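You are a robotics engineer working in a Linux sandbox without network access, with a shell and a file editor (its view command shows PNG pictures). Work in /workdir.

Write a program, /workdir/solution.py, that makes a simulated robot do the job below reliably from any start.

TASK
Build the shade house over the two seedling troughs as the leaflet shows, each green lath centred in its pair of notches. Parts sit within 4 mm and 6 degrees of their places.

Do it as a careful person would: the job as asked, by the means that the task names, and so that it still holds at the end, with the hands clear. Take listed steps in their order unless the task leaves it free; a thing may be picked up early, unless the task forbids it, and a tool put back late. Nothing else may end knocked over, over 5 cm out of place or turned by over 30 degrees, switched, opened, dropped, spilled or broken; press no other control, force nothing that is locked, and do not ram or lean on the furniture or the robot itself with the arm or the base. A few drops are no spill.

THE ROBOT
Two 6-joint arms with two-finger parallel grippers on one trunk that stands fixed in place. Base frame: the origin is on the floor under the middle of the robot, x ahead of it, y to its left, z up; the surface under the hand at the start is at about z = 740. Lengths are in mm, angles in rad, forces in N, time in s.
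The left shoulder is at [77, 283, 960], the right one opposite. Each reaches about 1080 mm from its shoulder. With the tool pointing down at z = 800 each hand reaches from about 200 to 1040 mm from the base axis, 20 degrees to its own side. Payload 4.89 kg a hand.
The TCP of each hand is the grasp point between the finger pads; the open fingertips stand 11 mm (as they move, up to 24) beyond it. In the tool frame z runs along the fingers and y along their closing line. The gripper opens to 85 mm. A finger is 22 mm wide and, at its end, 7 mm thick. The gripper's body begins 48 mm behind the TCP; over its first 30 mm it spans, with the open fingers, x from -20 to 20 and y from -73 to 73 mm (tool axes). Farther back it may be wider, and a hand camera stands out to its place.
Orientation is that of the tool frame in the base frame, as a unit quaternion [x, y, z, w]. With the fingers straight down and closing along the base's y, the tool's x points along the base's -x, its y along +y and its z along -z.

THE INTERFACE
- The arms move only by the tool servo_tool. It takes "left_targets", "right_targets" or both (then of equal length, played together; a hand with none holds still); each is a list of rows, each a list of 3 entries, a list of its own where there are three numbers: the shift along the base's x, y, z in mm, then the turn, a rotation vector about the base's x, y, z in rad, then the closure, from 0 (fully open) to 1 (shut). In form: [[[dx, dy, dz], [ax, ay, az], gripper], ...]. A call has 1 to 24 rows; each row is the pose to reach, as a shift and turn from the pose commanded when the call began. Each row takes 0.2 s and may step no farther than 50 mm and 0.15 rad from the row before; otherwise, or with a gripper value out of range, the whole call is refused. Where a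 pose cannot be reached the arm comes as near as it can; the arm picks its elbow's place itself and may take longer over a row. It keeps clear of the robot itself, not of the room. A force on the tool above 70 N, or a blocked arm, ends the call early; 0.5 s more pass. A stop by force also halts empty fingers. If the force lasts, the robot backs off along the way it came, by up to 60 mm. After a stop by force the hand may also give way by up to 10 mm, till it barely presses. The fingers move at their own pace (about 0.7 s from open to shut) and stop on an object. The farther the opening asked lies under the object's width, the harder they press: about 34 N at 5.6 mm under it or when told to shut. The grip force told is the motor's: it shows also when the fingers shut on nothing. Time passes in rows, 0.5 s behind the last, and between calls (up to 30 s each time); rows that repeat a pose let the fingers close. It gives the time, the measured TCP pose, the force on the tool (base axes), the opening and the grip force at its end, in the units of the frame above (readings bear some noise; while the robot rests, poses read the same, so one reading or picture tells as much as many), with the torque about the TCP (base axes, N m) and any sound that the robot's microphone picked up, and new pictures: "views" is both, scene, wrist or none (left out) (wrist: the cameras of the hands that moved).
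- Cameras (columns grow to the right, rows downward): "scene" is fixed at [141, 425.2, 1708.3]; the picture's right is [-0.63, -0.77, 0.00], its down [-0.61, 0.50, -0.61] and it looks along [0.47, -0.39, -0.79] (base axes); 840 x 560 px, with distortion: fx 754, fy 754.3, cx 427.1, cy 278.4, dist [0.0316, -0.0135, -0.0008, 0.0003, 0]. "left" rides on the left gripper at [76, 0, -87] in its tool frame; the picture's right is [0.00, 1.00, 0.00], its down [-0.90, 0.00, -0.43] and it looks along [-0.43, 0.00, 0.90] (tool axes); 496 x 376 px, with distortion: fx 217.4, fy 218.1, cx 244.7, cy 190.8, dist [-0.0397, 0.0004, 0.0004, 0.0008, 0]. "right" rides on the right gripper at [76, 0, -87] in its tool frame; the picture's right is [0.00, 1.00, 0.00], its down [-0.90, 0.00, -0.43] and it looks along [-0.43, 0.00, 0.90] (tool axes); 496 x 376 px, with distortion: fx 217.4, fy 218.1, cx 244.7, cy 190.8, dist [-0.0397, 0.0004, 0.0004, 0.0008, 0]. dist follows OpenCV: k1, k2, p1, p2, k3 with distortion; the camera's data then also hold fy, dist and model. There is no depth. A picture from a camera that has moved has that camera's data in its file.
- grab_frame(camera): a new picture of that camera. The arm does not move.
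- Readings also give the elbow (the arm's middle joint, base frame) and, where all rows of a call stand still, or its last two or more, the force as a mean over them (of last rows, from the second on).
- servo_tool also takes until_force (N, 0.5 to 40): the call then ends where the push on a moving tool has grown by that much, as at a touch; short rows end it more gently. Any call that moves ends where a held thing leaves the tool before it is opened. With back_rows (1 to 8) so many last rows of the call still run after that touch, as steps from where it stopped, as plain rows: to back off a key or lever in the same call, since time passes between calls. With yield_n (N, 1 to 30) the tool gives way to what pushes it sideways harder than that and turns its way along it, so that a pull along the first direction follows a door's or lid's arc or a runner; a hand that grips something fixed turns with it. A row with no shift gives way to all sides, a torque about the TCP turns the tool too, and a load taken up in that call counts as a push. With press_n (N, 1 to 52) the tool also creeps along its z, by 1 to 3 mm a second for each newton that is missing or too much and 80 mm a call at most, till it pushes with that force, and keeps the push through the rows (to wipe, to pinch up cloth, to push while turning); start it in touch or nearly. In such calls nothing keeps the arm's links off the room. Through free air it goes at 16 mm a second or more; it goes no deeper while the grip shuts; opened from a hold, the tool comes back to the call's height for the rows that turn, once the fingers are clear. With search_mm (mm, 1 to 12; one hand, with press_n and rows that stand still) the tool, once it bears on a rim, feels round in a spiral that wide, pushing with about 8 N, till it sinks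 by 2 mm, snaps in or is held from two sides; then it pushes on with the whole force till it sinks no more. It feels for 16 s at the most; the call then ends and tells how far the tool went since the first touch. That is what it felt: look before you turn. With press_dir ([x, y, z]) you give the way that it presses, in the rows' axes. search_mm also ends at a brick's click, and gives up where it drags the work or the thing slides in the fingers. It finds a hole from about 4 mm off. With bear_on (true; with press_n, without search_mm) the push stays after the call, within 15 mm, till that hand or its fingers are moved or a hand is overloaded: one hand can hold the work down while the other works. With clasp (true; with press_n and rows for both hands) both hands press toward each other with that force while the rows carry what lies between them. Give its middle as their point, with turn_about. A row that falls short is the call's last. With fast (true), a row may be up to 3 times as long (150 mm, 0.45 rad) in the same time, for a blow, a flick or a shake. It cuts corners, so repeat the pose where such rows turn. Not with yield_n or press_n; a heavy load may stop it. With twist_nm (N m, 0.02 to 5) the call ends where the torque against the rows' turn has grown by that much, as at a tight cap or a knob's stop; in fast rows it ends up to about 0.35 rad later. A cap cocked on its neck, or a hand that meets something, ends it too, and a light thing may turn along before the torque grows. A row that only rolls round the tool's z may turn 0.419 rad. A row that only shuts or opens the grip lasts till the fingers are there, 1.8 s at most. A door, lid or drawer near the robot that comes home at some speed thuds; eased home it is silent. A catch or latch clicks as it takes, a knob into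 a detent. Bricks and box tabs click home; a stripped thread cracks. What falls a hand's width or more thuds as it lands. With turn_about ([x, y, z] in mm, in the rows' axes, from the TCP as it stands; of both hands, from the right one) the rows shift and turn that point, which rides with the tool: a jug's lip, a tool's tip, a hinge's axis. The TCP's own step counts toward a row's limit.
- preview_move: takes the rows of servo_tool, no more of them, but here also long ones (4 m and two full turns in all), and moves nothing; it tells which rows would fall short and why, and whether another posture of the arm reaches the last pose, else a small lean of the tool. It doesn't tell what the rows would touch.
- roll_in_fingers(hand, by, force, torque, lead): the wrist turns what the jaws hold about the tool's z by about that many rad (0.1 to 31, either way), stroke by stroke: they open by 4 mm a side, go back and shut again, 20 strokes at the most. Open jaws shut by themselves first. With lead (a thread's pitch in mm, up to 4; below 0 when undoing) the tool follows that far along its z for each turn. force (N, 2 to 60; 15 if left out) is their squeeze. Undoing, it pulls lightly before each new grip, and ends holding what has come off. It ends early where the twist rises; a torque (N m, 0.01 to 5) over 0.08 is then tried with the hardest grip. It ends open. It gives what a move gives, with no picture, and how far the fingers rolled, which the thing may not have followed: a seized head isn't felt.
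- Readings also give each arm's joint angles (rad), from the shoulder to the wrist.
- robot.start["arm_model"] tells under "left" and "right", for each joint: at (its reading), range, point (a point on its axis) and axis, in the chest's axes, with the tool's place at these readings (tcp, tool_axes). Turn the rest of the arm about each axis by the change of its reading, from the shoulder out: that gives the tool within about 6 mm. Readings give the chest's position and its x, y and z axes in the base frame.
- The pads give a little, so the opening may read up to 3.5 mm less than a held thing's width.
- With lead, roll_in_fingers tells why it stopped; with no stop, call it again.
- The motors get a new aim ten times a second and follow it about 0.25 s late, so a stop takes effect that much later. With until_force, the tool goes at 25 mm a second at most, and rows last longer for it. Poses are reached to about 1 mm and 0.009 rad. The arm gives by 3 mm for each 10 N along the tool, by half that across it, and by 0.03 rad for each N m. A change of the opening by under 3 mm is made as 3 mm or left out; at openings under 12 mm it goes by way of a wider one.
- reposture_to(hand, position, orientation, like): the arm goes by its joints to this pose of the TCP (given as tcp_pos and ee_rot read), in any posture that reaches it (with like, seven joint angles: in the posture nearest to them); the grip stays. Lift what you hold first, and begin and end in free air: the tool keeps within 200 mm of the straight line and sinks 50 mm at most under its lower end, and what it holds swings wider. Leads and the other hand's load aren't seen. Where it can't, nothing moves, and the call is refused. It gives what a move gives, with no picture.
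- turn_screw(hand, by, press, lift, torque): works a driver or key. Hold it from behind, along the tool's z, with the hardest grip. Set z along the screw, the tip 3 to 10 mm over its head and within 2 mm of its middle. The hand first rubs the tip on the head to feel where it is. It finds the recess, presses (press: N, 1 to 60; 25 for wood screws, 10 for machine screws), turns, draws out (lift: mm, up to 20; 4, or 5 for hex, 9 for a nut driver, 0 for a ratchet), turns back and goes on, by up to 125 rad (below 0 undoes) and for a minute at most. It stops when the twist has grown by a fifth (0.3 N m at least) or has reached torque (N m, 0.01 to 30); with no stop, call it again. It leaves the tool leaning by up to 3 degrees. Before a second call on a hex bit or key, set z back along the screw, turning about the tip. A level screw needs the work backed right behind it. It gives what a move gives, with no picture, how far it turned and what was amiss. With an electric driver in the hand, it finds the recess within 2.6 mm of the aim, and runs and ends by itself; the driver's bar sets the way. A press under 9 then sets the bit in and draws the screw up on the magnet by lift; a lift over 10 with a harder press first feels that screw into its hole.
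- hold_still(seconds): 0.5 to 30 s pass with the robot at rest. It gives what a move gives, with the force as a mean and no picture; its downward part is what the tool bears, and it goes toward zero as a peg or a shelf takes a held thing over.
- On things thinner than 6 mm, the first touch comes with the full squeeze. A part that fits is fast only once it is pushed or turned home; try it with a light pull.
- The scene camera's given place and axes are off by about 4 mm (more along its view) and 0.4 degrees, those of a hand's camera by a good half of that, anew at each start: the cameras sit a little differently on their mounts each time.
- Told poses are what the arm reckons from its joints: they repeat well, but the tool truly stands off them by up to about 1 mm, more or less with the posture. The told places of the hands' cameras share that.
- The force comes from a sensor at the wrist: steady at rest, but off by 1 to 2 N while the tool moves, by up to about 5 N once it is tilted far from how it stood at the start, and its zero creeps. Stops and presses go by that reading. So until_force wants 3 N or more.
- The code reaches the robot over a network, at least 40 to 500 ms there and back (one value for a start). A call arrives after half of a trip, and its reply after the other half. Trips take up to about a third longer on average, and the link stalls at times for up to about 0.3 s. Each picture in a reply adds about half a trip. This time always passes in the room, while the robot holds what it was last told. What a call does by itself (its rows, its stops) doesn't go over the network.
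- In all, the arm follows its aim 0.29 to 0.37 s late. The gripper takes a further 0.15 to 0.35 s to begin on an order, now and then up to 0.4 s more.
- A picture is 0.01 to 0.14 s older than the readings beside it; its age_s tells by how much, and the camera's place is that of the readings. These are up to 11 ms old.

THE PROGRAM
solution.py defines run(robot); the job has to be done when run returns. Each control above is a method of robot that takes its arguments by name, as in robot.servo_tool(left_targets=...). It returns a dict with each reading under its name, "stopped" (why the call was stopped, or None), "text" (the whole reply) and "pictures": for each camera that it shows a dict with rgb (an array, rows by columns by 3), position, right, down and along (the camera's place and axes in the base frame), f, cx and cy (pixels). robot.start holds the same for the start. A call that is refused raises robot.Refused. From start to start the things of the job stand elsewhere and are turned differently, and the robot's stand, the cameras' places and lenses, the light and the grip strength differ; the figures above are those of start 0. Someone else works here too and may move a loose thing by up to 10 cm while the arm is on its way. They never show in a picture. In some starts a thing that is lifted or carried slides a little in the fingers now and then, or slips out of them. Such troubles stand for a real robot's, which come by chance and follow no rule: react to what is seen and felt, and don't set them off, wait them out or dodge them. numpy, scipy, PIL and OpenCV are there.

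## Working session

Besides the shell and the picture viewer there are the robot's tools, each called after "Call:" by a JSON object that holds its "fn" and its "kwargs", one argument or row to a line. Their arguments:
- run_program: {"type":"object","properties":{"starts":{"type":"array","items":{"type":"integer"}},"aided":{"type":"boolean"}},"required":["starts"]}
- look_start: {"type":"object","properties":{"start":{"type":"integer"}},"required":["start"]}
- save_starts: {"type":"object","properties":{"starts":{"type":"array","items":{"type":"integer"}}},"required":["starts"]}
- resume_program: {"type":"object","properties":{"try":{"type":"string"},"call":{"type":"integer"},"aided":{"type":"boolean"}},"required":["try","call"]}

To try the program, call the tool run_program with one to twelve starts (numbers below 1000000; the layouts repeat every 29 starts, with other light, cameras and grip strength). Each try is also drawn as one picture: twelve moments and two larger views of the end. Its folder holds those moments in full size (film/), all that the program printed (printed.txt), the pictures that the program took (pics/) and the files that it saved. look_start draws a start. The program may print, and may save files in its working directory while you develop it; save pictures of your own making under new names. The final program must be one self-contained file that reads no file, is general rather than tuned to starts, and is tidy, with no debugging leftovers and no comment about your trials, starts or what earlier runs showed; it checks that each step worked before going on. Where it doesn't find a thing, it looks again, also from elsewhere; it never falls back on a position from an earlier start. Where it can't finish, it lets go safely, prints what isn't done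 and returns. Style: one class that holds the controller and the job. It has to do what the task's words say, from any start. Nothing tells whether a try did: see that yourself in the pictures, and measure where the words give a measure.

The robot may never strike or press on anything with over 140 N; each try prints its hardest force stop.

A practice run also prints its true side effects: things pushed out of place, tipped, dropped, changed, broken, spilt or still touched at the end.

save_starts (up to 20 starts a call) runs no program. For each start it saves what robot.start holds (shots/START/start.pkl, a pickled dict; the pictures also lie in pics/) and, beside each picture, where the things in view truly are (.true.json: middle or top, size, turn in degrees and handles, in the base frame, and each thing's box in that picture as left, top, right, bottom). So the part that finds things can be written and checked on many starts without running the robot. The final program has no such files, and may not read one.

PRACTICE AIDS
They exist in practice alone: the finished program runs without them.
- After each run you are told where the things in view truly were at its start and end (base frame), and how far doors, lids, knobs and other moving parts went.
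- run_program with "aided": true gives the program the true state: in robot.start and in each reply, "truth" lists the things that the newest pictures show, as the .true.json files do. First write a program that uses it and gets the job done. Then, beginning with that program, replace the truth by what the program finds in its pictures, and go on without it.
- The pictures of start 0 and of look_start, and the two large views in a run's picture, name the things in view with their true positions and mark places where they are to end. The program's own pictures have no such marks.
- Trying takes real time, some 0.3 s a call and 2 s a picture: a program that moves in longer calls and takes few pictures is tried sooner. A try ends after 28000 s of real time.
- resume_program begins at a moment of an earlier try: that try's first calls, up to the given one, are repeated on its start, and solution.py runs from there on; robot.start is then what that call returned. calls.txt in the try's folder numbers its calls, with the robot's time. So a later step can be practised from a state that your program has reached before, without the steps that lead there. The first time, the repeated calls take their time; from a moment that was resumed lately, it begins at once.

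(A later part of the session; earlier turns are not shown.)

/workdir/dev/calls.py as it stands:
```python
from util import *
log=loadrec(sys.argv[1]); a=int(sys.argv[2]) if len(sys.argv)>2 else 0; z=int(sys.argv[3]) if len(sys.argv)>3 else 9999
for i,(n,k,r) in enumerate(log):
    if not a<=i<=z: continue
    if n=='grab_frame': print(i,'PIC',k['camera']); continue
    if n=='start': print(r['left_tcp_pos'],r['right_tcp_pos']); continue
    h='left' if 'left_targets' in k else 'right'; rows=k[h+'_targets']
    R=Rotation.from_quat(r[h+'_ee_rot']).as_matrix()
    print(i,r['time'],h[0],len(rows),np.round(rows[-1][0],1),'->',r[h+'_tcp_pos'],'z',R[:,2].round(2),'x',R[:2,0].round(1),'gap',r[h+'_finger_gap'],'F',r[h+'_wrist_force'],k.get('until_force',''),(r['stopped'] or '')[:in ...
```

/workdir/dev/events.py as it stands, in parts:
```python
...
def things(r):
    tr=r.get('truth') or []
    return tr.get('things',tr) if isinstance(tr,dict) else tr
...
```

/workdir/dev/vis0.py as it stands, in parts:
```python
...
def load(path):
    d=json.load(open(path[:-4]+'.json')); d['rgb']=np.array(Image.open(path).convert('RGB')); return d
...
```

```bash
cd /workdir && python dev/story.py runs/016_start152 | cut -c1-400; grep -n "push" runs/016_start152/notes.txt; N=$(grep "push" runs/016_start152/notes.txt | head -1 | tr -d '[' | cut -d']' -f1); cd dev; python calls.py ../runs/016_start152 $N $((N+7)) | cut -c1-190;  awk -F'[][]' '$2>470' ../runs/016_start152/notes.txt | grep -E "judge post False .*\[ ?(89|90)[0-9]\.[0-9]? +-[4-8]" | cut -c1-90 | awk 'NR%4==0' | head
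```

```text
== runs/016_start152 
[340]TpoL1.6@776,259,824 SLIP Fpo@849,133,750 <374 something has been moved> Ftr@692,48,782
[403]TpoL19.0@850,134,750 g0.82(-3,4,6d) f13.8 f13.8 p0.85
[455]TpoL0.2@775,378,825 p0.72 Fpo@899,-61,750 <499 the fingers met something beside a post> Fpo@900,-61,750 <528 the fingers met something beside a post> <732 A post is not to be found.> <733 Not done: 1 x post, 2 x beam, 6 x lath>
7 398.9 l 1 [0. 0. 0.] -> [639.1, 380.3, 1065.0] z [ 0.  0. -1.] x [-1.  0.] gap 85.3 F [-0.3, -0.8, 0.4]  
8 PIC left
9 401.0 l 4 [170.  -30.3  -0.1] -> [809.3, 348.6, 1064.8] z [-0.    0.01 -1.  ] x [-1. -0.] gap 85.3 F [-0.7, -0.8, 0.6]  
10 402.1 l 1 [0. 0. 0.] -> [809.4, 349.3, 1064.8] z [-0.  0. -1.] x [-1. -0.] gap 85.3 F [-0.3, -0.9, 0.1]  
11 PIC left
12 404.8 l 7 [-120.3 -269.4    0.2] -> [689.1, 79.8, 1065.4] z [-0.  0. -1.] x [-1. -0.] gap 85.3 F [-0.4, -0.5, 0.2]  
13 405.9 l 1 [0. 0. 0.] -> [689.1, 80.2, 1065.6] z [-0. -0. -1.] x [-1. -0.] gap 85.3 F [-0.2, -0.5, 0.5]  
14 PIC left
15 409.6 l 7 [ 40.2 299.9  -0.5] -> [729.4, 378.8, 1064.5] z [ 0.  0. -1.] x [-1.  0.] gap 85.3 F [-0.1, -0.6, 0.5]  
16 411.6 l 1 [0. 0. 0.] -> [729.0, 380.0, 1064.4] z [ 0.  0. -1.] x [-1.  0.] gap 85.3 F [-0.7, -0.7, 0.3]  
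17 PIC left
18 413.5 l 3 [102.4 -24.4  -2.5] -> [831.3, 355.6, 1061.9] z [ 0.21 -0.02 -0.98] x [-1. -0.] gap 85.3 F [-0.2, -0.6, 1.1]  
19 414.6 l 1 [0. 0. 0.] -> [831.2, 355.7, 1062.0] z [ 0.21 -0.02 -0.98] x [-1. -0.] gap 85.3 F [-0.2, -0.8, 0.8]  
20 PIC left
21 417.3 l 7 [ -52.  -275.6    3. ] -> [778.9, 80.5, 1064.6] z [ 0.  0. -1.] x [-1. -0.] gap 85.3 F [0.0, -0.3, 0.5]  
22 418.4 l 1 [0. 0. 0.] -> [778.9, 80.4, 1064.6] z [ 0. -0. -1.] x [-1. -0.] gap 85.3 F [-0.2, -0.3, 0.5]  
23 PIC left
24 423.1 l 16 [ -51.7  -53.6 -134. ] -> [727.1, 26.2, 931.1] z [ 0.02  0.26 -0.97] x [-0.1 -1. ] gap 85.3 F [0.1, -1.9, 0.0]  
25 424.1 l 1 [0. 0. 0.] -> [727.2, 26.4, 931.1] z [ 0.02  0.26 -0.97] x [-0.1 -1. ] gap 85.3 F [0.2, -1.8, -0.5]  
26 PIC left
27 429.1 l 18 [52.8 41.5 18.1] -> [780.9, 68.3, 949.3] z [-0.17 -0.1  -0.98] x [-1.  0.] gap 85.3 F [-1.4, -0.4, 0.0]  
28 430.1 l 1 [0. 0. 0.] -> [780.8, 68.1, 949.6] z [-0.17 -0.1  -0.98] x [-1.  0.] gap 85.3 F [-1.1, -0.2, 0.2]  
29 PIC left
30 434.8 l 16 [-50.  -38.4 -33.2] -> [730.3, 29.1, 916.4] z [ 0. -0. -1.] x [-0.1  1. ] gap 85.3 F [0.1, -0.5, 0.3]  
31 435.9 l 1 [0. 0. 0.] -> [730.4, 29.2, 916.3] z [ 0. -0. -1.] x [-0.1  1. ] gap 85.3 F [-0.4, -0.4, 0.3]  
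32 PIC left
33 440.0 l 14 [-49.3   3.   23.8] -> [681.4, 32.3, 940.4] z [ 0.16  0.05 -0.99] x [0.9 0.3] gap 85.3 F [0.2, -0.8, 0.2]  
34 441.0 l 1 [0. 0. 0.] -> [681.4, 32.4, 940.2] z [ 0.16  0.05 -0.99] x [0.9 0.3] gap 85.3 F [0.1, -1.0, 0.4]  
35 PIC left
36 447.2 l 24 [-250.1  326.9  106.6] -> [431.8, 359.6, 1046.3] z [ 0.02  0.01 -1.  ] x [-1.   0.3] gap 85.3 F [-0.1, -1.2, 0.2]  
37 448.7 l 3 [-31.8  40.4  13.7] -> [399.2, 399.7, 1059.7] z [-0. -0. -1.] x [-1.  0.] gap 85.3 F [-0.2, -0.9, 0.2]  
38 450.8 r 6 [238.6 119.8   4.7] -> [639.2, -279.5, 1064.9] z [-0.  0. -1.] x [-1.  0.] gap 85.3 F [-0.6, -0.3, 0.5]  
39 451.8 r 1 [0. 0. 0.] -> [639.3, -279.6, 1064.8] z [ 0.  0. -1.] x [-1.  0.] gap 85.3 F [-0.2, -0.4, -0.1]  
40 PIC right
41 453.9 r 4 [169.8  29.5   0.2] -> [808.4, -250.5, 1065.7] z [-0.   -0.01 -1.  ] x [-1.  0.] gap 85.3 F [-0.1, 0.3, 0.7]  
42 455.0 r 1 [0. 0. 0.] -> [808.6, -250.5, 1064.7] z [ 0. -0. -1.] x [-1.  0.] gap 85.3 F [-0.4, -0.1, 0.2]  
43 PIC right
44 457.8 r 7 [-119.3  270.3    0.3] -> [689.8, 19.9, 1065.5] z [-0.  0. -1.] x [-1.  0.] gap 85.3 F [-0.9, -0.3, 0.2]  
45 458.8 r 1 [0. 0. 0.] -> [689.8, 20.0, 1065.4] z [-0.  0. -1.] x [-1. -0.] gap 85.3 F [-0.5, -0.3, 0.1]  
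46 PIC right
47 461.9 r 7 [  39.4 -300.1   -0.2] -> [729.0, -280.7, 1065.0] z [ 0.  0. -1.] x [-1. -0.] gap 85.3 F [-0.2, 0.3, 0.1]  
48 463.0 r 1 [0. 0. 0.] -> [729.0, -280.5, 1064.9] z [ 0. -0. -1.] x [-1.  0.] gap 85.3 F [-0.1, -0.4, 0.8]  
49 PIC right
50 464.9 r 3 [103.3  16.3  -2.9] -> [832.4, -263.6, 1062.1] z [ 0.2   0.04 -0.98] x [-1.  0.] gap 85.3 F [-0.6, 0.0, -0.1]  
51 466.0 r 1 [0. 0. 0.] -> [832.2, -263.8, 1062.2] z [ 0.2   0.04 -0.98] x [-1.  0.] gap 85.3 F [-0.3, 0.1, -0.6]  
52 PIC right
53 468.7 r 7 [-110.5  247.6   -0.8] -> [721.4, -16.3, 1061.4] z [ 0.18  0.12 -0.98] x [-1.  0.] gap 85.3 F [0.1, -0.3, -0.7]  
54 469.8 r 1 [0. 0. 0.] -> [721.6, -16.6, 1061.7] z [ 0.18  0.12 -0.98] x [-1.  0.] gap 85.3 F [0.1, -0.1, -0.5]  
55 PIC right
56 475.1 r 18 [   6.4   88.1 -134.3] -> [728.6, 72.2, 926.8] z [ 0.02 -0.26 -0.96] x [-0.1  1. ] gap 85.3 F [0.3, 0.0, 1.2]  
57 476.1 r 1 [0. 0. 0.] -> [728.7, 72.0, 926.9] z [ 0.02 -0.26 -0.97] x [-0.1  1. ] gap 85.3 F [-0.6, -0.6, 1.5]  
58 PIC right
59 481.2 r 19 [ 23.  -67.3  21.1] -> [750.8, 4.4, 947.9] z [-0.01  0.23 -0.97] x [-1. -0.] gap 85.3 F [-0.3, 0.6, -0.1]  
60 482.3 r 1 [0. 0. 0.] -> [750.8, 4.4, 948.1] z [-0.01  0.23 -0.97] x [-1. -0.] gap 85.3 F [-0.6, 0.7, -0.3]  
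61 PIC right
62 486.8 r 16 [-19.   63.8 -35.4] -> [732.1, 68.2, 912.5] z [-0.01 -0.01 -1.  ] x [-0.1 -1. ] gap 85.3 F [-0.4, -0.2, 0.2]  
63 487.9 r 1 [0. 0. 0.] -> [732.2, 68.0, 912.7] z [-0.01 -0.01 -1.  ] x [-0.1 -1. ] gap 85.3 F [-0.6, -0.2, 0.6]  
64 PIC right
65 492.0 r 14 [-50.2  -2.5  23.8] -> [681.6, 65.7, 936.2] z [ 0.16 -0.06 -0.99] x [ 0.9 -0.3] gap 85.3 F [0.2, -0.8, 0.1]  
66 493.1 r 1 [0. 0. 0.] -> [681.7, 65.7, 936.4] z [ 0.16 -0.06 -0.99] x [ 0.9 -0.3] gap 85.3 F [0.0, -0.8, 0.2]  
67 PIC right
68 529.1 r 24 [ 64.9 -58.3  74.6] -> [747.1, 7.0, 1011.3] z [ 0.02 -0.01 -1.  ] x [-1.  -0.3] gap 85.3 F [-0.5, -0.7, -0.2]  
69 530.6 r 3 [ 7.8 -7.   8.7] -> [754.3, 0.4, 1019.7] z [-0.  0. -1.] x [-1.  0.] gap 85.3 F [-0.1, -0.3, 0.2]  
70 531.7 r 1 [0. 0. 0.] -> [754.3, 0.3, 1019.8] z [-0.  0. -1.] x [-1.  0.] gap 85.3 F [-0.3, -0.6, 0.1]  
71 PIC right
72 533.9 r 3 [-84.2  84.5   0. ] -> [670.4, 85.0, 1019.3] z [ 0. -0. -1.] x [-1. -0.] gap 85.3 F [-0.5, -0.4, 0.8]  
73 534.9 r 1 [0. 0. 0.] -> [670.5, 84.9, 1019.5] z [ 0.  0. -1.] x [-1. -0.] gap 85.3 F [-0.6, -0.3, 0.9]  
74 PIC right
75 537.7 r 3 [-85.6 -85.1   0.3] -> [585.2, 0.3, 1019.9] z [ 0. -0. -1.] x [-1.  0.] gap 85.3 F [-0.4, 0.6, 1.1]  
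76 539.6 r 1 [0. 0. 0.] -> [584.6, -0.6, 1020.2] z [ 0. -0. -1.] x [-1.  0.] gap 85.3 F [-0.8, 0.3, 0.4]  
77 PIC right
78 541.5 r 3 [ 85.3 -84.4  -0. ] -> [670.2, -85.2, 1020.4] z [ 0.  0. -1.] x [-1.  0.] gap 85.3 F [-0.9, -0.4, -0.1]  
79 542.6 r 1 [0. 0. 0.] -> [670.0, -84.7, 1020.4] z [ 0. -0. -1.] x [-1.  0.] gap 85.3 F [-1.2, 0.0, 0.2]  
80 PIC right
81 545.5 r 5 [173.   60.5  -2.1] -> [842.9, -24.3, 1018.3] z [ 0.18  0.09 -0.98] x [-1.  0.] gap 85.3 F [0.1, 0.5, 0.4]  
82 546.6 r 1 [0. 0. 0.] -> [843.0, -24.4, 1017.9] z [ 0.18  0.09 -0.98] x [-1.  0.] gap 85.3 F [0.7, 0.7, -0.5]  
83 PIC right
84 548.9 r 5 [-102.7  179.6   -0.3] -> [740.6, 154.9, 1017.2] z [ 0.16  0.13 -0.98] x [-1.  0.] gap 85.3 F [0.5, -0.1, 0.3]  
85 550.0 r 1 [0. 0. 0.] -> [740.3, 155.1, 1017.4] z [ 0.16  0.13 -0.98] x [-1.  0.] gap 85.3 F [0.5, 0.0, -0.3]  
86 PIC right
87 552.3 r 5 [-180.    34.7    2.5] -> [560.0, 190.2, 1020.3] z [-0.  0. -1.] x [-1.  0.] gap 85.3 F [-0.6, 0.3, 0.0]  
88 553.4 r 1 [0. 0. 0.] -> [560.4, 189.8, 1020.1] z [-0.01  0.   -1.  ] x [-1.  0.] gap 85.3 F [0.0, -0.3, -0.2]  
89 PIC right
90 555.8 r 5 [-109.8 -190.     0.1] -> [450.7, -0.1, 1020.4] z [ 0.01  0.   -1.  ] x [-1.  0.] gap 85.3 F [-0.2, -0.6, -0.1]  
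91 556.9 r 1 [0. 0. 0.] -> [450.7, -0.1, 1020.4] z [ 0.  0. -1.] x [-1.  0.] gap 85.3 F [-0.2, -0.2, 0.3]  
92 PIC right
93 559.2 r 5 [ 109.6 -190.    -0.4] -> [560.6, -190.5, 1020.6] z [ 0.    0.01 -1.  ] x [-1. -0.] gap 85.3 F [0.3, -0.2, 0.3]  
94 560.2 r 1 [0. 0. 0.] -> [560.5, -190.1, 1020.2] z [ 0.  0. -1.] x [-1.  0.] gap 85.3 F [-1.1, 0.2, 0.5]  
95 PIC right
96 562.6 r 5 [219.2   0.    0. ] -> [778.8, -190.0, 1020.7] z [-0.  0. -1.] x [-1.  0.] gap 85.3 F [-1.1, 0.1, 0.2]  
97 563.7 r 1 [0. 0. 0.] -> [779.0, -190.1, 1020.2] z [-0.  0. -1.] x [-1.  0.] gap 85.3 F [-0.8, 0.1, -0.2]  
98 PIC right
99 568.7 r 10 [-378.9 -209.8   39.7] -> [400.1, -399.4, 1059.6] z [ 0.  0. -1.] x [-1.  0.] gap 85.3 F [-0.8, 0.5, 0.4]  
100 570.6 l 5 [199.8 -19.8   5.1] -> [599.2, 379.5, 1065.7] z [-0.    0.01 -1.  ] x [-1. -0.] gap 85.3 F [-0.4, -0.7, 0.6]  
101 571.7 l 1 [0. 0. 0.] -> [599.1, 379.9, 1065.4] z [ 0.    0.01 -1.  ] x [-1. -0.] gap 85.3 F [-0.2, -0.4, 0.1]  
102 PIC left
103 573.8 l 4 [170.3 -30.1  -0.5] -> [769.2, 349.4, 1064.8] z [ 0. -0. -1.] x [-1. -0.] gap 85.3 F [-0.3, -0.6, 0.5]  
104 574.8 l 1 [0. 0. 0.] -> [769.3, 349.8, 1064.5] z [ 0.   -0.01 -1.  ] x [-1. -0.] gap 85.3 F [-0.2, -0.6, 0.4]  
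105 PIC left
106 577.6 l 7 [-120.2 -269.9    0.5] -> [649.4, 79.6, 1064.9] z [-0.  0. -1.] x [-1. -0.] gap 85.3 F [0.0, -0.3, 0.4]  
107 578.7 l 1 [0. 0. 0.] -> [649.5, 80.1, 1065.1] z [-0. -0. -1.] x [-1. -0.] gap 85.3 F [-0.3, -0.3, 0.3]  
108 PIC left
109 581.6 l 8 [119.6 299.8  -0.2] -> [768.5, 379.7, 1065.0] z [-0.  0. -1.] x [-1.  0.] gap 85.3 F [-0.6, -1.1, 0.0]  
110 582.6 l 1 [0. 0. 0.] -> [768.5, 379.6, 1064.9] z [ 0.  0. -1.] x [-1.  0.] gap 85.3 F [-0.3, -0.8, 0.3]  
111 PIC left
112 584.6 l 3 [102.8 -24.3  -2.8] -> [871.6, 355.5, 1062.3] z [ 0.2  -0.02 -0.98] x [-1. -0.] gap 85.3 F [0.1, -0.6, 0.8]  
113 585.6 l 1 [0. 0. 0.] -> [871.6, 355.5, 1062.4] z [ 0.21 -0.02 -0.98] x [-1. -0.] gap 85.3 F [-0.1, -0.5, 0.7]  
114 PIC left
115 588.4 l 7 [-114.2 -247.3   -0.5] -> [757.3, 107.8, 1062.1] z [ 0.19 -0.09 -0.98] x [-1. -0.] gap 85.3 F [-0.2, -0.2, 0.9]  
116 589.4 l 1 [0. 0. 0.] -> [757.4, 108.2, 1062.0] z [ 0.19 -0.09 -0.98] x [-1. -0.] gap 85.3 F [-0.2, -0.1, 1.1]  
117 PIC left
118 593.0 l 11 [-357.2  291.8   -1.8] -> [400.3, 400.0, 1059.5] z [-0.   -0.01 -1.  ] x [-1.  0.] gap 85.3 F [0.1, -0.9, 0.2]  
119 595.1 r 6 [198.6 119.2   5.5] -> [599.5, -279.9, 1065.3] z [-0.01 -0.   -1.  ] x [-1.  0.] gap 85.3 F [-0.4, 0.2, 1.0]  
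120 596.2 r 1 [0. 0. 0.] -> [599.5, -280.4, 1065.3] z [-0.  0. -1.] x [-1.  0.] gap 85.3 F [-0.3, -0.1, 0.0]  
121 PIC right
122 598.4 r 4 [169.7  30.3  -0.5] -> [768.9, -250.1, 1064.5] z [-0. -0. -1.] x [-1.  0.] gap 85.3 F [-0.6, 0.3, 0.4]  
123 599.4 r 1 [0. 0. 0.] -> [768.9, -250.3, 1064.5] z [-0.  0. -1.] x [-1.  0.] gap 85.3 F [-0.9, 0.2, -0.5]  
124 PIC right
125 602.2 r 7 [-119.7  270.3    0.3] -> [649.0, 20.2, 1065.3] z [ 0. -0. -1.] x [-1.  0.] gap 85.3 F [-1.0, 0.5, -0.1]  
126 603.2 r 1 [0. 0. 0.] -> [649.2, 20.2, 1065.2] z [-0.  0. -1.] x [-1.  0.] gap 85.3 F [-0.1, 0.4, 0.5]  
127 PIC right
128 606.1 r 8 [ 120.1 -300.5    0. ] -> [769.5, -280.6, 1065.4] z [-0.  0. -1.] x [-1. -0.] gap 85.3 F [-0.7, -0.2, 0.4]  
129 607.2 r 1 [0. 0. 0.] -> [769.6, -280.7, 1065.1] z [-0.  0. -1.] x [-1.  0.] gap 85.3 F [-0.2, -0.5, -0.4]  
130 PIC right
131 609.1 r 3 [103.   17.   -2.9] -> [872.6, -263.3, 1061.9] z [ 0.2   0.04 -0.98] x [-1.  0.] gap 85.3 F [-0.6, -0.3, 0.1]  
132 610.2 r 1 [0. 0. 0.] -> [872.4, -263.5, 1061.9] z [ 0.2   0.04 -0.98] x [-1.  0.] gap 85.3 F [-0.1, -0.2, -0.4]  
133 PIC right
134 613.7 r 7 [-111.7  248.5   -0.6] -> [761.3, -15.7, 1061.7] z [ 0.18  0.11 -0.98] x [-1.  0.] gap 85.3 F [-0.1, 0.3, -0.2]  
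135 615.6 r 1 [0. 0. 0.] -> [760.8, -14.6, 1061.5] z [ 0.18  0.11 -0.98] x [-1.  0.] gap 85.3 F [0.0, -0.6, 0.2]  
136 PIC right
137 620.5 r 2 [ -5.9  14.6 -41.8] -> [754.3, -0.1, 1020.0] z [ 0.  0. -1.] x [-1. -0.] gap 85.3 F [0.0, -0.4, 0.5]  
138 621.5 r 1 [0. 0. 0.] -> [754.5, -0.2, 1019.9] z [ 0.  0. -1.] x [-1. -0.] gap 85.3 F [-0.4, -0.2, -0.7]  
139 PIC right
140 623.5 r 3 [-84.7  84.9   0.1] -> [669.9, 84.3, 1019.6] z [ 0.  0. -1.] x [-1. -0.] gap 85.3 F [-0.1, -0.4, 0.4]  
141 624.6 r 1 [0. 0. 0.] -> [669.7, 84.5, 1019.4] z [-0.   -0.01 -1.  ] x [-1. -0.] gap 85.3 F [-0.3, 0.0, 0.9]  
142 PIC right
143 627.3 r 3 [-84.7 -84.8   0.4] -> [585.8, 0.8, 1020.4] z [ 0.  0. -1.] x [-1.  0.] gap 85.3 F [-0.5, -0.3, -0.1]  
144 629.2 r 1 [0. 0. 0.] -> [585.2, -0.0, 1020.1] z [ 0.  0. -1.] x [-1.  0.] gap 85.3 F [-0.1, -0.3, 0.7]  
145 PIC right
146 631.3 r 3 [ 84.7 -84.8  -0.2] -> [670.0, -85.7, 1020.0] z [-0.  0. -1.] x [-1. -0.] gap 85.3 F [-1.2, -0.6, 0.1]  
147 632.3 r 1 [0. 0. 0.] -> [669.8, -85.3, 1020.1] z [ 0.  0. -1.] x [-1.  0.] gap 85.3 F [-0.7, -0.2, 0.0]  
148 PIC right
149 647.9 r 5 [173.2  61.2  -2. ] -> [842.7, -23.9, 1018.6] z [ 0.18  0.09 -0.98] x [-1.  0.] gap 85.3 F [-0.4, -0.3, 0.3]  
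150 649.0 r 1 [0. 0. 0.] -> [842.8, -23.9, 1018.1] z [ 0.18  0.1  -0.98] x [-1.  0.] gap 85.3 F [-0.3, -0.4, 0.5]  
151 PIC right
152 651.4 r 5 [-102.6  179.3   -0.3] -> [739.9, 155.7, 1018.0] z [ 0.16  0.14 -0.98] x [-1.  0.] gap 85.3 F [0.1, -0.7, -0.5]  
153 652.5 r 1 [0. 0. 0.] -> [740.2, 155.1, 1018.1] z [ 0.16  0.14 -0.98] x [-1.  0.] gap 85.3 F [-0.2, -0.4, 0.0]  
154 PIC right
155 654.8 r 5 [-180.    34.7    1.8] -> [559.8, 190.0, 1018.9] z [ 0. -0. -1.] x [-1. -0.] gap 85.3 F [-0.6, -0.2, 0.1]  
156 655.9 r 1 [0. 0. 0.] -> [560.3, 189.9, 1019.0] z [ 0. -0. -1.] x [-1.  0.] gap 85.3 F [-1.1, 0.0, 0.2]  
157 PIC right
158 658.4 r 5 [-109.8 -189.8    0.7] -> [451.1, 0.0, 1020.3] z [ 0.  0. -1.] x [-1.  0.] gap 85.3 F [-0.2, -0.2, 0.5]  
159 659.4 r 1 [0. 0. 0.] -> [451.2, 0.0, 1020.2] z [ 0.  0. -1.] x [-1.  0.] gap 85.3 F [-0.6, -0.2, -0.3]  
160 PIC right
161 661.9 r 5 [ 109.6 -190.3   -0.1] -> [560.5, -190.4, 1020.2] z [-0.  0. -1.] x [-1. -0.] gap 85.3 F [-0.3, 0.1, 0.2]  
162 663.0 r 1 [0. 0. 0.] -> [560.4, -190.0, 1020.2] z [ 0.  0. -1.] x [-1.  0.] gap 85.3 F [-0.4, 0.1, 0.3]  
163 PIC right
164 665.3 r 5 [219.2   0.   -0.3] -> [779.9, -189.6, 1020.0] z [-0.  0. -1.] x [-1.  0.] gap 85.3 F [-0.7, -0.5, 0.6]  
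165 666.3 r 1 [0. 0. 0.] -> [779.7, -190.0, 1019.6] z [ 0.  0. -1.] x [-1.  0.] gap 85.3 F [-0.6, -0.5, 0.0]  
166 PIC right
167 686.8 r 10 [-379.7 -209.7   40.5] -> [399.8, -399.0, 1060.1] z [ 0.  0. -1.] x [-1.  0.] gap 85.3 F [-0.5, 0.3, 0.5]  
168 688.7 l 5 [198.9 -20.1   5.4] -> [599.7, 379.9, 1065.0] z [-0. -0. -1.] x [-1.  0.] gap 85.3 F [-0.9, -0.4, 0.4]  
169 689.7 l 1 [0. 0. 0.] -> [599.3, 380.3, 1065.1] z [ 0.   -0.01 -1.  ] x [-1.  0.] gap 85.3 F [-0.6, -0.8, -0.2]  
170 PIC left
171 692.7 l 4 [169.9 -30.4  -0.3] -> [768.1, 350.1, 1065.8] z [-0. -0. -1.] x [-1.  0.] gap 85.3 F [-0.1, -0.6, 0.0]  
172 694.6 l 1 [0. 0. 0.] -> [769.0, 349.7, 1064.9] z [-0. -0. -1.] x [-1.  0.] gap 85.3 F [-0.4, -1.0, 0.3]  
173 PIC left
174 697.4 l 7 [-119.7 -269.7    0. ] -> [649.3, 79.2, 1065.0] z [ 0.    0.01 -1.  ] x [-1.  0.] gap 85.3 F [-0.3, -0.1, 0.1]  
175 698.4 l 1 [0. 0. 0.] -> [649.6, 79.7, 1065.1] z [ 0.    0.01 -1.  ] x [-1.  0.] gap 85.3 F [-0.4, -0.3, 0.0]  
176 PIC left
177 701.5 l 8 [119.6 300.   -0.2] -> [768.8, 380.3, 1065.0] z [-0. -0. -1.] x [-1. -0.] gap 85.3 F [-0.8, -0.7, 0.3]  
178 702.5 l 1 [0. 0. 0.] -> [768.7, 379.8, 1065.0] z [ 0.  0. -1.] x [-1. -0.] gap 85.3 F [-0.3, -0.9, 0.4]  
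179 PIC left
180 705.3 l 3 [102.6 -24.3  -3. ] -> [871.5, 355.3, 1061.7] z [ 0.2  -0.02 -0.98] x [-1.  0.] gap 85.3 F [0.0, -0.5, 0.8]  
181 706.4 l 1 [0. 0. 0.] -> [871.5, 355.3, 1061.7] z [ 0.2  -0.02 -0.98] x [-1.  0.] gap 85.3 F [-0.1, -0.4, 0.7]  
< truncated lines 180-560 >
...62 1444.3 l 4 [170.  -30.6   0.1] -> [769.2, 349.8, 1064.8] z [-0.01 -0.   -1.  ] x [-1. -0.] gap 85.3 F [0.3, -1.0, -0.3]  
563 1445.4 l 1 [0. 0. 0.] -> [769.3, 349.9, 1065.5] z [-0. -0. -1.] x [-1. -0.] gap 85.3 F [-0.4, -1.0, 0.1]  
564 PIC left
565 1448.1 l 7 [-119.8 -269.9   -0.6] -> [649.4, 79.2, 1064.7] z [-0.  0. -1.] x [-1.  0.] gap 85.3 F [0.0, -1.1, -0.1]  
566 1449.1 l 1 [0. 0. 0.] -> [649.5, 79.6, 1064.8] z [-0.  0. -1.] x [-1.  0.] gap 85.3 F [-0.3, -1.0, 0.0]  
567 PIC left
568 1452.0 l 8 [119.6 299.9   0.2] -> [768.7, 380.1, 1065.3] z [-0.  0. -1.] x [-1. -0.] gap 85.3 F [-0.5, -1.2, 0.2]  
569 1453.1 l 1 [0. 0. 0.] -> [768.8, 379.6, 1065.1] z [-0.  0. -1.] x [-1. -0.] gap 85.3 F [0.1, -1.0, 0.1]  
570 PIC left
571 1455.0 l 3 [102.5 -24.   -2.9] -> [871.4, 355.1, 1062.1] z [ 0.21 -0.02 -0.98] x [-1. -0.] gap 85.3 F [-0.2, -0.8, 1.0]  
572 1456.1 l 1 [0. 0. 0.] -> [871.2, 355.5, 1061.9] z [ 0.21 -0.02 -0.98] x [-1. -0.] gap 85.3 F [0.4, -0.8, 1.0]  
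573 PIC left
574 1458.8 l 7 [-114.1 -247.4   -0.2] -> [757.4, 108.1, 1061.8] z [ 0.19 -0.08 -0.98] x [-1. -0.] gap 85.3 F [0.1, -0.4, 0.7]  
575 1459.8 l 1 [0. 0. 0.] -> [757.4, 108.2, 1061.9] z [ 0.19 -0.09 -0.98] x [-1. -0.] gap 85.3 F [-0.3, -0.5, 1.0]  
576 PIC left
577 1463.3 l 11 [-357.3  291.9   -1.9] -> [400.0, 399.4, 1059.3] z [ 0. -0. -1.] x [-1. -0.] gap 85.3 F [0.2, -1.1, 0.0]  
578 1465.4 r 6 [199.1 119.4   5.6] -> [599.1, -280.0, 1065.2] z [-0.01 -0.   -1.  ] x [-1.  0.] gap 85.3 F [-0.5, -0.2, 0.5]  
579 1466.5 r 1 [0. 0. 0.] -> [599.0, -280.5, 1065.3] z [-0.  0. -1.] x [-1.  0.] gap 84.8 F [-0.7, -0.3, 0.6]  
580 PIC right
581 1468.6 r 4 [170.1  30.4  -0.2] -> [769.6, -249.9, 1065.4] z [-0.01 -0.   -1.  ] x [-1.  0.] gap 85.3 F [-0.9, 0.2, 0.1]  
582 1469.7 r 1 [0. 0. 0.] -> [769.2, -250.3, 1065.2] z [-0.  0. -1.] x [-1.  0.] gap 84.8 F [0.1, -1.0, 0.7]  
583 PIC right
584 1472.3 r 7 [-120.   270.2   -0.3] -> [648.5, 20.2, 1065.3] z [-0. -0. -1.] x [-1.  0.] gap 85.3 F [0.2, -0.3, -0.5]  
585 1473.4 r 1 [0. 0. 0.] -> [648.8, 19.7, 1065.4] z [-0.  0. -1.] x [-1.  0.] gap 84.8 F [-0.2, -0.8, -0.1]  
586 PIC right
587 1476.6 r 8 [ 120.4 -299.6   -0.4] -> [770.0, -279.9, 1064.2] z [ 0.  0. -1.] x [-1. -0.] gap 84.8 F [0.2, 0.0, 0.5]  
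588 1477.7 r 1 [0. 0. 0.] -> [769.1, -279.9, 1064.2] z [ 0.  0. -1.] x [-1. -0.] gap 84.8 F [-0.5, -0.3, 0.7]  
589 PIC right
590 1479.6 r 3 [103.5  16.5  -2. ] -> [872.4, -263.2, 1063.0] z [ 0.2   0.04 -0.98] x [-1.  0.] gap 85.3 F [0.2, -0.1, 0.4]  
591 1480.6 r 1 [0. 0. 0.] -> [872.8, -263.4, 1062.1] z [ 0.2   0.04 -0.98] x [-1.  0.] gap 84.8 F [-0.1, -0.7, -0.9]  
592 PIC right
593 1483.5 r 7 [-112.   248.5   -0.7] -> [760.8, -14.1, 1061.8] z [ 0.18  0.11 -0.98] x [-1.  0.] gap 84.8 F [-0.1, 0.2, -0.3]  
594 1484.5 r 1 [0. 0. 0.] -> [760.9, -14.4, 1061.8] z [ 0.18  0.11 -0.98] x [-1.  0.] gap 84.8 F [-0.1, 0.0, -0.1]  
595 PIC right
596 1496.8 r 5 [171.7 -82.9 -55.9] -> [933.0, -97.3, 1006.2] z [ 0.38  0.15 -0.91] x [-0.9  0. ] gap 85.3 F [0.2, 0.6, -0.2]  
597 1497.9 r 1 [0. 0. 0.] -> [932.7, -97.3, 1005.8] z [ 0.38  0.15 -0.91] x [-0.9  0. ] gap 84.8 F [0.6, -0.3, -0.5]  
598 PIC right
599 1499.8 r 3 [-80.1  74.1  -0.2] -> [852.3, -23.2, 1005.7] z [ 0.36  0.18 -0.91] x [-0.9  0. ] gap 84.8 F [1.1, -0.1, -0.4]  
600 1500.9 r 1 [0. 0. 0.] -> [852.5, -23.3, 1005.7] z [ 0.36  0.18 -0.91] x [-0.9  0. ] gap 84.8 F [0.7, 0.0, -0.6]  
601 PIC right
602 1502.8 r 2 [-40.6 -59.2  12.6] -> [811.7, -83.0, 1018.9] z [ 0.19  0.09 -0.98] x [-1.  0.] gap 85.3 F [0.6, 0.4, -0.4]  
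603 1503.9 r 1 [0. 0. 0.] -> [811.4, -82.8, 1018.8] z [ 0.19  0.09 -0.98] x [-1.  0.] gap 85.3 F [0.5, 0.2, -0.3]  
604 PIC right
605 1505.8 r 3 [ 83.  -78.7  -0.4] -> [895.0, -160.8, 1018.0] z [ 0.2   0.07 -0.98] x [-1.  0.] gap 85.3 F [-0.3, 0.1, 1.4]  
606 1506.9 r 1 [0. 0. 0.] -> [895.0, -161.0, 1017.5] z [ 0.2   0.07 -0.98] x [-1.  0.] gap 85.3 F [0.0, -0.3, 0.4]  
607 PIC right
608 1516.9 r 4 [125.8  53.2 -34.5] -> [1019.8, -107.4, 984.2] z [ 0.55  0.18 -0.81] x [-0.8  0.1] gap 85.3 F [1.0, -0.3, -1.1]  
609 1518.0 r 1 [ 1.2 -0.7 -0.8] -> [1022.0, -108.5, 982.9] z [ 0.56  0.18 -0.81] x [-0.8  0.1] gap 84.8 F [0.6, -0.1, -0.8]  
610 1519.0 r 1 [0. 0. 0.] -> [1022.0, -108.4, 982.8] z [ 0.56  0.18 -0.81] x [-0.8  0.1] gap 84.8 F [0.6, -0.4, -0.8]  
611 PIC right
612 1521.4 r 5 [-98.9 164.2  -0.2] -> [922.9, 55.5, 982.7] z [ 0.51  0.29 -0.81] x [-0.9  0.1] gap 84.8 F [1.0, -0.1, -0.6]  
613 1522.4 r 1 [0. 0. 0.] -> [923.0, 55.4, 982.6] z [ 0.51  0.29 -0.81] x [-0.9  0.1] gap 84.8 F [1.4, -0.4, -1.1]  
614 PIC right
615 1524.5 r 4 [-130.5   42.9   35.4] -> [792.5, 98.1, 1018.5] z [ 0.17  0.12 -0.98] x [-1.  0.] gap 85.3 F [0.2, -0.5, -0.5]  
616 1525.6 r 1 [0. 0. 0.] -> [792.4, 98.2, 1018.2] z [ 0.17  0.12 -0.98] x [-1.  0.] gap 84.8 F [0.3, -0.7, -0.4]  
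617 PIC right
618 1527.7 r 4 [ -67.2 -158.9    1.8] -> [725.5, -60.4, 1019.6] z [ 0.01  0.   -1.  ] x [-1. -0.] gap 84.8 F [-0.3, -0.4, -0.4]  
619 1528.8 r 1 [0. 0. 0.] -> [725.5, -60.5, 1019.9] z [ 0.01  0.   -1.  ] x [-1. -0.] gap 84.8 F [-0.6, -0.9, -0.3]  
620 PIC right
621 1531.2 r 5 [ 109.1 -190.4    0.1] -> [834.2, -251.9, 1019.5] z [-0. -0. -1.] x [-1.  0.] gap 85.3 F [-0.6, -0.6, 0.4]  
622 1532.2 r 1 [0. 0. 0.] -> [834.3, -251.2, 1019.5] z [-0. -0. -1.] x [-1.  0.] gap 85.3 F [-0.5, -1.0, 0.3]  
623 PIC right
624 1534.5 r 4 [117.9 -17.2 -13.2] -> [952.0, -268.1, 1007.0] z [ 0.4   0.07 -0.91] x [-0.9  0. ] gap 84.8 F [0.0, 0.2, -0.3]  
625 1535.5 r 1 [0. 0. 0.] -> [951.9, -268.2, 1007.1] z [ 0.4   0.07 -0.91] x [-0.9  0. ] gap 84.8 F [0.1, -0.2, -0.2]  
626 PIC right
627 1554.2 r 13 [-552.2 -131.7   53.2] -> [400.1, -400.2, 1059.0] z [ 0.  0. -1.] x [-1.  0.] gap 84.8 F [-0.4, -0.3, 0.1]  
628 1556.1 l 5 [199.2 -19.9   5.4] -> [599.1, 379.3, 1065.0] z [-0.01  0.   -1.  ] x [-1. -0.] gap 85.3 F [-0.6, -1.0, 0.3]  
629 1557.2 l 1 [0. 0. 0.] -> [599.2, 380.5, 1064.8] z [ 0. -0. -1.] x [-1.  0.] gap 85.3 F [-0.2, -0.4, 0.0]  
630 PIC left
631 1560.1 l 4 [169.8 -30.6   0.1] -> [768.1, 350.5, 1066.0] z [ 0. -0. -1.] x [-1. -0.] gap 85.3 F [-0.3, -0.9, 0.1]  
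632 1562.0 l 1 [ 1.  -0.6 -1. ] -> [770.0, 349.5, 1064.0] z [ 0.    0.01 -1.  ] x [-1.  0.] gap 85.3 F [-0.1, -0.9, 0.4]  
633 1563.1 l 1 [0. 0. 0.] -> [769.9, 349.5, 1064.0] z [ 0.    0.01 -1.  ] x [-1.  0.] gap 85.3 F [0.0, -1.0, 0.4]  
634 PIC left
635 1565.8 l 7 [-120.8 -269.8    1. ] -> [648.3, 78.6, 1065.2] z [ 0.  0. -1.] x [-1. -0.] gap 85.3 F [0.3, -0.5, -0.1]  
636 1566.8 l 1 [ 0.8  1.3 -0.2] -> [650.4, 80.4, 1065.5] z [-0.   -0.01 -1.  ] x [-1. -0.] gap 85.3 F [-0.4, -0.7, 0.4]  
637 1567.9 l 1 [0. 0. 0.] -> [650.3, 80.3, 1065.5] z [-0.   -0.01 -1.  ] x [-1. -0.] gap 85.3 F [-0.5, -1.0, 0.3]  
638 PIC left
639 1571.7 l 8 [119.  299.3  -0.3] -> [768.8, 379.4, 1065.1] z [ 0.  0. -1.] x [-1. -0.] gap 85.3 F [0.0, -0.9, 0.5]  
640 1573.6 l 1 [0. 0. 0.] -> [768.8, 379.4, 1065.1] z [ 0.  0. -1.] x [-1. -0.] gap 85.3 F [0.0, -1.0, 0.4]  
641 PIC left
642 1575.7 l 3 [102.8 -23.9  -2.8] -> [872.2, 356.1, 1061.6] z [ 0.2  -0.01 -0.98] x [-1.  0.] gap 85.3 F [0.1, -0.4, 0.9]  
643 1576.7 l 1 [0. 0. 0.] -> [872.0, 356.1, 1062.1] z [ 0.2  -0.01 -0.98] x [-1.  0.] gap 85.3 F [0.3, -0.8, 0.9]  
644 PIC left
645 1579.5 l 7 [-114.6 -247.9   -0.1] -> [756.9, 107.4, 1061.6] z [ 0.19 -0.09 -0.98] x [-1. -0.] gap 85.3 F [0.4, -0.1, 0.9]  
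646 1580.5 l 1 [0. 0. 0.] -> [757.2, 107.8, 1061.5] z [ 0.19 -0.09 -0.98] x [-1. -0.] gap 85.3 F [0.2, -0.3, 0.9]  
647 PIC left
648 1584.1 l 11 [-357.5  292.    -1.6] -> [399.3, 399.4, 1059.4] z [ 0.01 -0.   -1.  ] x [-1.  0.] gap 85.3 F [0.0, -1.1, 0.3]  
649 1586.2 r 6 [198.7 119.5   5.5] -> [598.7, -280.0, 1065.2] z [-0.01 -0.   -1.  ] x [-1.  0.] gap 85.3 F [-0.3, -0.5, 0.2]  
650 1587.2 r 1 [0. 0. 0.] -> [598.7, -280.0, 1065.1] z [-0.  0. -1.] x [-1.  0.] gap 84.8 F [-0.1, -0.5, -0.8]  
651 PIC right
652 1589.3 r 4 [170.4  30.   -0.2] -> [768.5, -249.7, 1065.2] z [ 0.   -0.01 -1.  ] x [-1. -0.] gap 85.3 F [-0.8, -0.5, -0.6]  
653 1590.4 r 1 [0. 0. 0.] -> [769.2, -250.4, 1064.5] z [ 0.   -0.01 -1.  ] x [-1. -0.] gap 84.8 F [-1.0, -0.4, -0.5]  
654 PIC right
655 1593.2 r 7 [-119.8  270.2    0.6] -> [649.3, 20.2, 1065.7] z [ 0.  0. -1.] x [-1.  0.] gap 84.8 F [-0.3, -0.7, 0.0]  
656 1594.3 r 1 [0. 0. 0.] -> [649.5, 19.8, 1065.8] z [-0.  0. -1.] x [-1.  0.] gap 85.3 F [-0.3, -0.5, -0.4]  
657 PIC right
658 1597.2 r 8 [ 119.6 -299.8   -0.9] -> [768.7, -280.1, 1064.8] z [ 0. -0. -1.] x [-1.  0.] gap 85.3 F [-0.7, -0.4, 0.4]  
659 1598.2 r 1 [0. 0. 0.] -> [768.6, -279.7, 1064.5] z [ 0. -0. -1.] x [-1.  0.] gap 85.3 F [-0.2, -0.1, 0.0]  
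660 PIC right
661 1600.2 r 3 [103.8  16.3  -2.6] -> [872.3, -263.4, 1062.8] z [ 0.2   0.04 -0.98] x [-1.  0.] gap 85.3 F [0.1, 0.3, -0.7]  
662 1601.3 r 1 [0. 0. 0.] -> [872.3, -263.6, 1061.9] z [ 0.2   0.04 -0.98] x [-1.  0.] gap 84.8 F [-0.4, 0.8, -0.3]  
663 PIC right
664 1604.0 r 7 [-111.7  248.8   -0.7] -> [761.1, -14.2, 1061.1] z [ 0.18  0.1  -0.98] x [-1.  0.] gap 84.8 F [0.4, 0.4, -0.7]  
665 1605.1 r 1 [0. 0. 0.] -> [761.4, -14.6, 1061.8] z [ 0.18  0.11 -0.98] x [-1.  0.] gap 84.8 F [-0.1, -0.4, -0.1]  
666 PIC right
667 1618.7 r 5 [195.9 -81.7 -55.6] -> [957.0, -96.6, 1005.3] z [ 0.38  0.14 -0.91] x [-0.9  0. ] gap 84.8 F [-0.2, -0.8, -0.4]  
668 1619.8 r 1 [0. 0. 0.] -> [956.9, -96.4, 1005.5] z [ 0.38  0.14 -0.91] x [-0.9  0. ] gap 84.8 F [0.1, -0.6, 0.0]  
669 PIC right
670 1621.8 r 3 [-79.8  74.5   0.1] -> [876.8, -21.9, 1005.1] z [ 0.37  0.18 -0.91] x [-0.9  0. ] gap 84.8 F [1.1, -0.1, -0.6]  
671 1622.8 r 1 [0. 0. 0.] -> [877.5, -22.2, 1006.1] z [ 0.37  0.18 -0.91] x [-0.9  0. ] gap 84.8 F [0.1, -0.1, -0.7]  
672 PIC right
673 1624.5 r 2 [-40.4 -59.9  12.3] -> [836.9, -82.5, 1018.3] z [ 0.19  0.09 -0.98] x [-1.  0.] gap 85.3 F [0.4, -0.3, -0.1]  
674 1625.6 r 1 [0. 0. 0.] -> [836.7, -82.2, 1017.8] z [ 0.19  0.09 -0.98] x [-1.  0.] gap 84.8 F [0.0, -0.7, 0.0]  
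675 PIC right
676 1627.5 r 3 [ 82.7 -78.8   0.7] -> [918.9, -160.8, 1018.9] z [ 0.2   0.06 -0.98] x [-1.  0.] gap 85.3 F [-0.2, -0.5, 0.2]  
677 1628.6 r 1 [0. 0. 0.] -> [918.9, -160.6, 1018.7] z [ 0.2   0.06 -0.98] x [-1.  0.] gap 85.3 F [-0.2, -0.3, -1.0]  
678 PIC right
679 1637.7 r 5 [ 28.5 217.8 -36. ] -> [947.8, 56.7, 983.0] z [ 0.51  0.29 -0.81] x [-0.9  0.1] gap 84.8 F [-0.1, -0.5, -0.3]  
680 1638.8 r 1 [0. 0. 0.] -> [947.6, 57.1, 982.9] z [ 0.51  0.29 -0.81] x [-0.9  0.1] gap 84.8 F [1.4, 0.2, -0.4]  
681 PIC right
682 1640.9 r 4 [-172.2   13.1   22. ] -> [776.2, 69.9, 1004.5] z [ 0.34  0.23 -0.91] x [-0.9  0. ] gap 84.8 F [0.7, 0.2, -0.1]  
683 1642.0 r 1 [0. 0. 0.] -> [775.9, 70.1, 1005.0] z [ 0.33  0.23 -0.91] x [-0.9  0. ] gap 85.3 F [0.8, 0.1, -0.3]  
684 PIC right
685 1644.0 r 4 [ -25.9 -130.8   14.9] -> [749.4, -60.6, 1020.1] z [ 0.  0. -1.] x [-1. -0.] gap 85.3 F [0.0, 0.1, -0.3]  
686 1645.1 r 1 [0. 0. 0.] -> [749.6, -60.7, 1019.6] z [ 0.  0. -1.] x [-1.  0.] gap 84.8 F [0.2, 0.3, -0.2]  
687 PIC right
688 1647.4 r 5 [ 110.3 -189.8    0.3] -> [860.2, -250.4, 1020.4] z [-0. -0. -1.] x [-1. -0.] gap 85.3 F [0.0, -0.3, 0.6]  
689 1648.5 r 1 [0. 0. 0.] -> [860.2, -250.6, 1020.0] z [-0. -0. -1.] x [-1.  0.] gap 85.3 F [-0.3, -0.4, 0.1]  
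690 PIC right
691 1650.8 r 4 [117.2 -17.2 -13.9] -> [977.2, -267.5, 1005.8] z [ 0.4   0.07 -0.91] x [-0.9  0. ] gap 84.8 F [0.8, -0.3, -0.5]  
692 1651.8 r 1 [0. 0. 0.] -> [977.0, -267.5, 1006.2] z [ 0.4   0.07 -0.91] x [-0.9  0. ] gap 84.8 F [0.0, -0.3, -0.2]  
693 PIC right
694 1671.0 r 14 [-577.  -132.1   53.8] -> [400.3, -399.5, 1060.3] z [ 0.  0. -1.] x [-1. -0.] gap 84.8 F [-0.9, -0.2, 0.3]  
695 1673.7 l 5 [199.6 -19.6   4.7] -> [598.4, 380.5, 1066.0] z [ 0.  0. -1.] x [-1. -0.] gap 85.3 F [-0.3, -0.8, 0.2]  
696 1675.7 l 1 [0. 0. 0.] -> [599.3, 380.4, 1064.7] z [-0.  0. -1.] x [-1. -0.] gap 85.3 F [-0.3, -0.8, 0.3]  
697 PIC left
698 1678.7 l 4 [170.  -30.3   0.3] -> [768.4, 350.3, 1066.0] z [-0.   -0.01 -1.  ] x [-1.  0.] gap 85.3 F [0.1, -0.6, 0.6]  
699 1680.6 l 1 [0. 0. 0.] -> [769.2, 349.7, 1065.0] z [-0.   -0.01 -1.  ] x [-1.  0.] gap 85.3 F [-0.4, -0.2, 0.4]  
700 PIC left
701 1683.3 l 7 [-120.2 -269.9   -0.2] -> [648.4, 79.5, 1065.0] z [-0.    0.01 -1.  ] x [-1. -0.] gap 85.3 F [0.0, -0.6, 0.1]  
702 1684.4 l 1 [0. 0. 0.] -> [648.6, 79.9, 1065.1] z [-0.    0.01 -1.  ] x [-1. -0.] gap 85.3 F [-0.1, -0.2, 0.0]  
703 PIC left
704 1687.3 l 8 [120.5 300.   -0. ] -> [769.5, 380.5, 1065.0] z [ 0. -0. -1.] x [-1.  0.] gap 85.3 F [-0.2, -1.1, 0.5]  
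705 1688.4 l 1 [0. 0. 0.] -> [769.5, 380.0, 1065.1] z [ 0. -0. -1.] x [-1.  0.] gap 85.3 F [0.1, -0.9, 0.0]  
706 PIC left
707 1690.5 l 3 [101.8 -24.7  -3.1] -> [871.7, 355.4, 1061.4] z [ 0.2  -0.02 -0.98] x [-1. -0.] gap 85.3 F [0.3, -0.6, 0.8]  
708 1691.5 l 1 [0. 0. 0.] -> [871.5, 355.3, 1061.9] z [ 0.21 -0.02 -0.98] x [-1. -0.] gap 85.3 F [0.2, -0.4, 0.8]  
709 PIC left
710 1694.2 l 7 [-114.2 -247.    -0.4] -> [756.6, 108.0, 1061.5] z [ 0.19 -0.08 -0.98] x [-1. -0.] gap 85.3 F [0.7, -0.2, 0.7]  
711 1695.3 l 1 [0. 0. 0.] -> [756.7, 108.3, 1061.4] z [ 0.19 -0.09 -0.98] x [-1. -0.] gap 85.3 F [0.6, 0.0, 0.6]  
712 PIC left
713 1699.0 l 11 [-356.6  291.6   -1.3] -> [400.0, 399.6, 1060.4] z [ 0.01 -0.   -1.  ] x [-1. -0.] gap 85.3 F [0.0, -0.8, 0.3]  
714 1701.1 r 6 [198.4 119.3   4.3] -> [599.1, -280.0, 1063.6] z [-0.   -0.01 -1.  ] x [-1. -0.] gap 85.3 F [-0.7, -0.6, 0.0]  
715 1702.2 r 1 [0. 0. 0.] -> [599.0, -280.2, 1063.8] z [ 0.   -0.01 -1.  ] x [-1.  0.] gap 84.8 F [-0.8, -0.7, 0.3]  
716 PIC right
717 1704.4 r 4 [170.2  30.    1.1] -> [769.1, -249.8, 1065.8] z [-0. -0. -1.] x [-1.  0.] gap 85.3 F [-0.1, -0.1, 0.1]  
718 1705.5 r 1 [0. 0. 0.] -> [769.3, -250.3, 1065.4] z [ 0. -0. -1.] x [-1.  0.] gap 84.8 F [-0.7, -0.7, 0.1]  
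719 PIC right
720 1708.2 r 7 [-120.2  270.1   -0.4] -> [649.0, 19.9, 1065.0] z [-0.  0. -1.] x [-1. -0.] gap 84.8 F [0.0, -1.1, 0.7]  
721 1709.2 r 1 [0. 0. 0.] -> [649.2, 19.5, 1065.0] z [-0.    0.01 -1.  ] x [-1. -0.] gap 84.8 F [-0.2, -1.0, 0.2]  
722 PIC right
723 1712.2 r 8 [ 119.9 -299.6   -0.2] -> [768.9, -279.9, 1065.1] z [ 0.  0. -1.] x [-1.  0.] gap 85.3 F [0.3, 0.6, 0.1]  
724 1713.2 r 1 [0. 0. 0.] -> [768.8, -279.7, 1064.8] z [ 0. -0. -1.] x [-1.  0.] gap 85.3 F [0.3, -0.6, 0.1]  
725 PIC right
726 1715.2 r 3 [103.8  16.5  -2.7] -> [872.6, -263.4, 1062.3] z [ 0.2   0.04 -0.98] x [-1.  0.] gap 84.8 F [-0.2, 0.2, 0.3]  
727 1716.2 r 1 [0. 0. 0.] -> [872.5, -263.5, 1062.3] z [ 0.2   0.04 -0.98] x [-1.  0.] gap 84.8 F [-0.1, 0.0, 0.1]  
728 PIC right
729 1719.0 r 7 [-111.6  248.5   -0.8] -> [761.0, -14.4, 1061.1] z [ 0.19  0.1  -0.98] x [-1.  0.] gap 84.8 F [0.3, -0.4, -0.2]  
730 1720.0 r 1 [0. 0. 0.] -> [761.2, -14.8, 1061.6] z [ 0.19  0.1  -0.98] x [-1.  0.] gap 84.8 F [0.3, -0.7, -0.4]  
731 PIC right
732 1732.8 r 12 [-361.1 -385.2   -1.5] -> [399.9, -399.5, 1058.9] z [ 0.    0.01 -1.  ] x [-1.  0.] gap 84.8 F [-0.5, -0.1, -0.3]  
[511]   judge post False 0.76 142 0.46 [898.3 -61.1 750.4]
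```

```bash
cd /workdir/dev && grep "found leaflet" ../runs/016_start152/notes.txt | cut -c1-100; python calls.py ../runs/016_start152 495 498 30 | cut -c1-170; python calls.py ../runs/016_start152 525 527 30 | cut -c1-170; awk -F'[][]' '$2>530 && $2<560' ../runs/016_start152/notes.txt | grep "judge post False" | awk '$5>0.45' | cut -c1-70 | head -8; python - <<'EOF'
import pickle
log=pickle.load(open('../runs/016_start152/rec.pkl','rb'))
from events import things
print({(tuple(t['centre']),t.get('yaw')) for n,k,r in log for t in things(r) if 'leaflet' in t['name']})
EOF
```

```text
495 PIC left
496 1311.0 l 20 [ 28.3  61.3 -71.2] -> [890.7, -27.8, 833.8] z [ 0.11 -0.41 -0.9 ] x [ 0.2 -0.9] gap 28.9 F [-0.9, 1.0, 1.5]  
497 1314.1 l 10 [ -0.5   0.2 -45.7] -> [889.8, -27.6, 792.0] z [ 0.11 -0.41 -0.91] x [ 0.2 -0.9] gap 28.9 F [-0.6, 1.1, 1.8] 6.0 stopped in row 10 (left hand):
498 1315.2 l 1 [ 0.4 -0.  42.3] -> [890.2, -27.5, 834.4] z [ 0.11 -0.4  -0.91] x [ 0.2 -0.9] gap 28.9 F [-0.5, 1.0, 1.5]  
525 1367.1 r 1 [ 0.3  1.  -1. ] -> [903.5, -75.9, 833.2] z [-0.17  0.62 -0.77] x [-0.2  0.7] gap 29.6 F [-0.4, 1.0, 0.1]  
526 1370.1 r 10 [  0.    0.1 -48.5] -> [903.8, -75.8, 792.7] z [-0.16  0.63 -0.76] x [-0.2  0.7] gap 29.6 F [-0.3, 1.8, 0.0] 6.0 stopped in row 10 (right hand)
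527 1371.2 r 1 [-0.3  0.  40.6] -> [903.3, -75.5, 833.9] z [-0.17  0.62 -0.77] x [-0.2  0.7] gap 29.6 F [0.0, 1.4, -0.7]  
[540]   judge post False 0.57 10 1.0 [660.3 170.5 841.9]
[540]   judge post False 0.65 10 1.0 [775.4 378.2 841.2]
[540]   judge post False 0.67 23 1.0 [767.9 319.5 826.5]
[558]   judge post False 0.48 26 0.21 [ 808.2 -619.6  746.6]
[558]   judge post False 0.59 13 1.0 [778.8 436.8 725.7]
[558]   judge post False 0.61 26 1.0 [779.7 381.3 714.9]
[558]   judge post False 0.5 34 1.0 [777.8 260.5 714.3]
{((1009.0, -58.0, 873.0), -74.0), ((1008.0, -58.0, 873.0), -74.0), ((1012.0, -57.0, 873.0), -74.0)}
```

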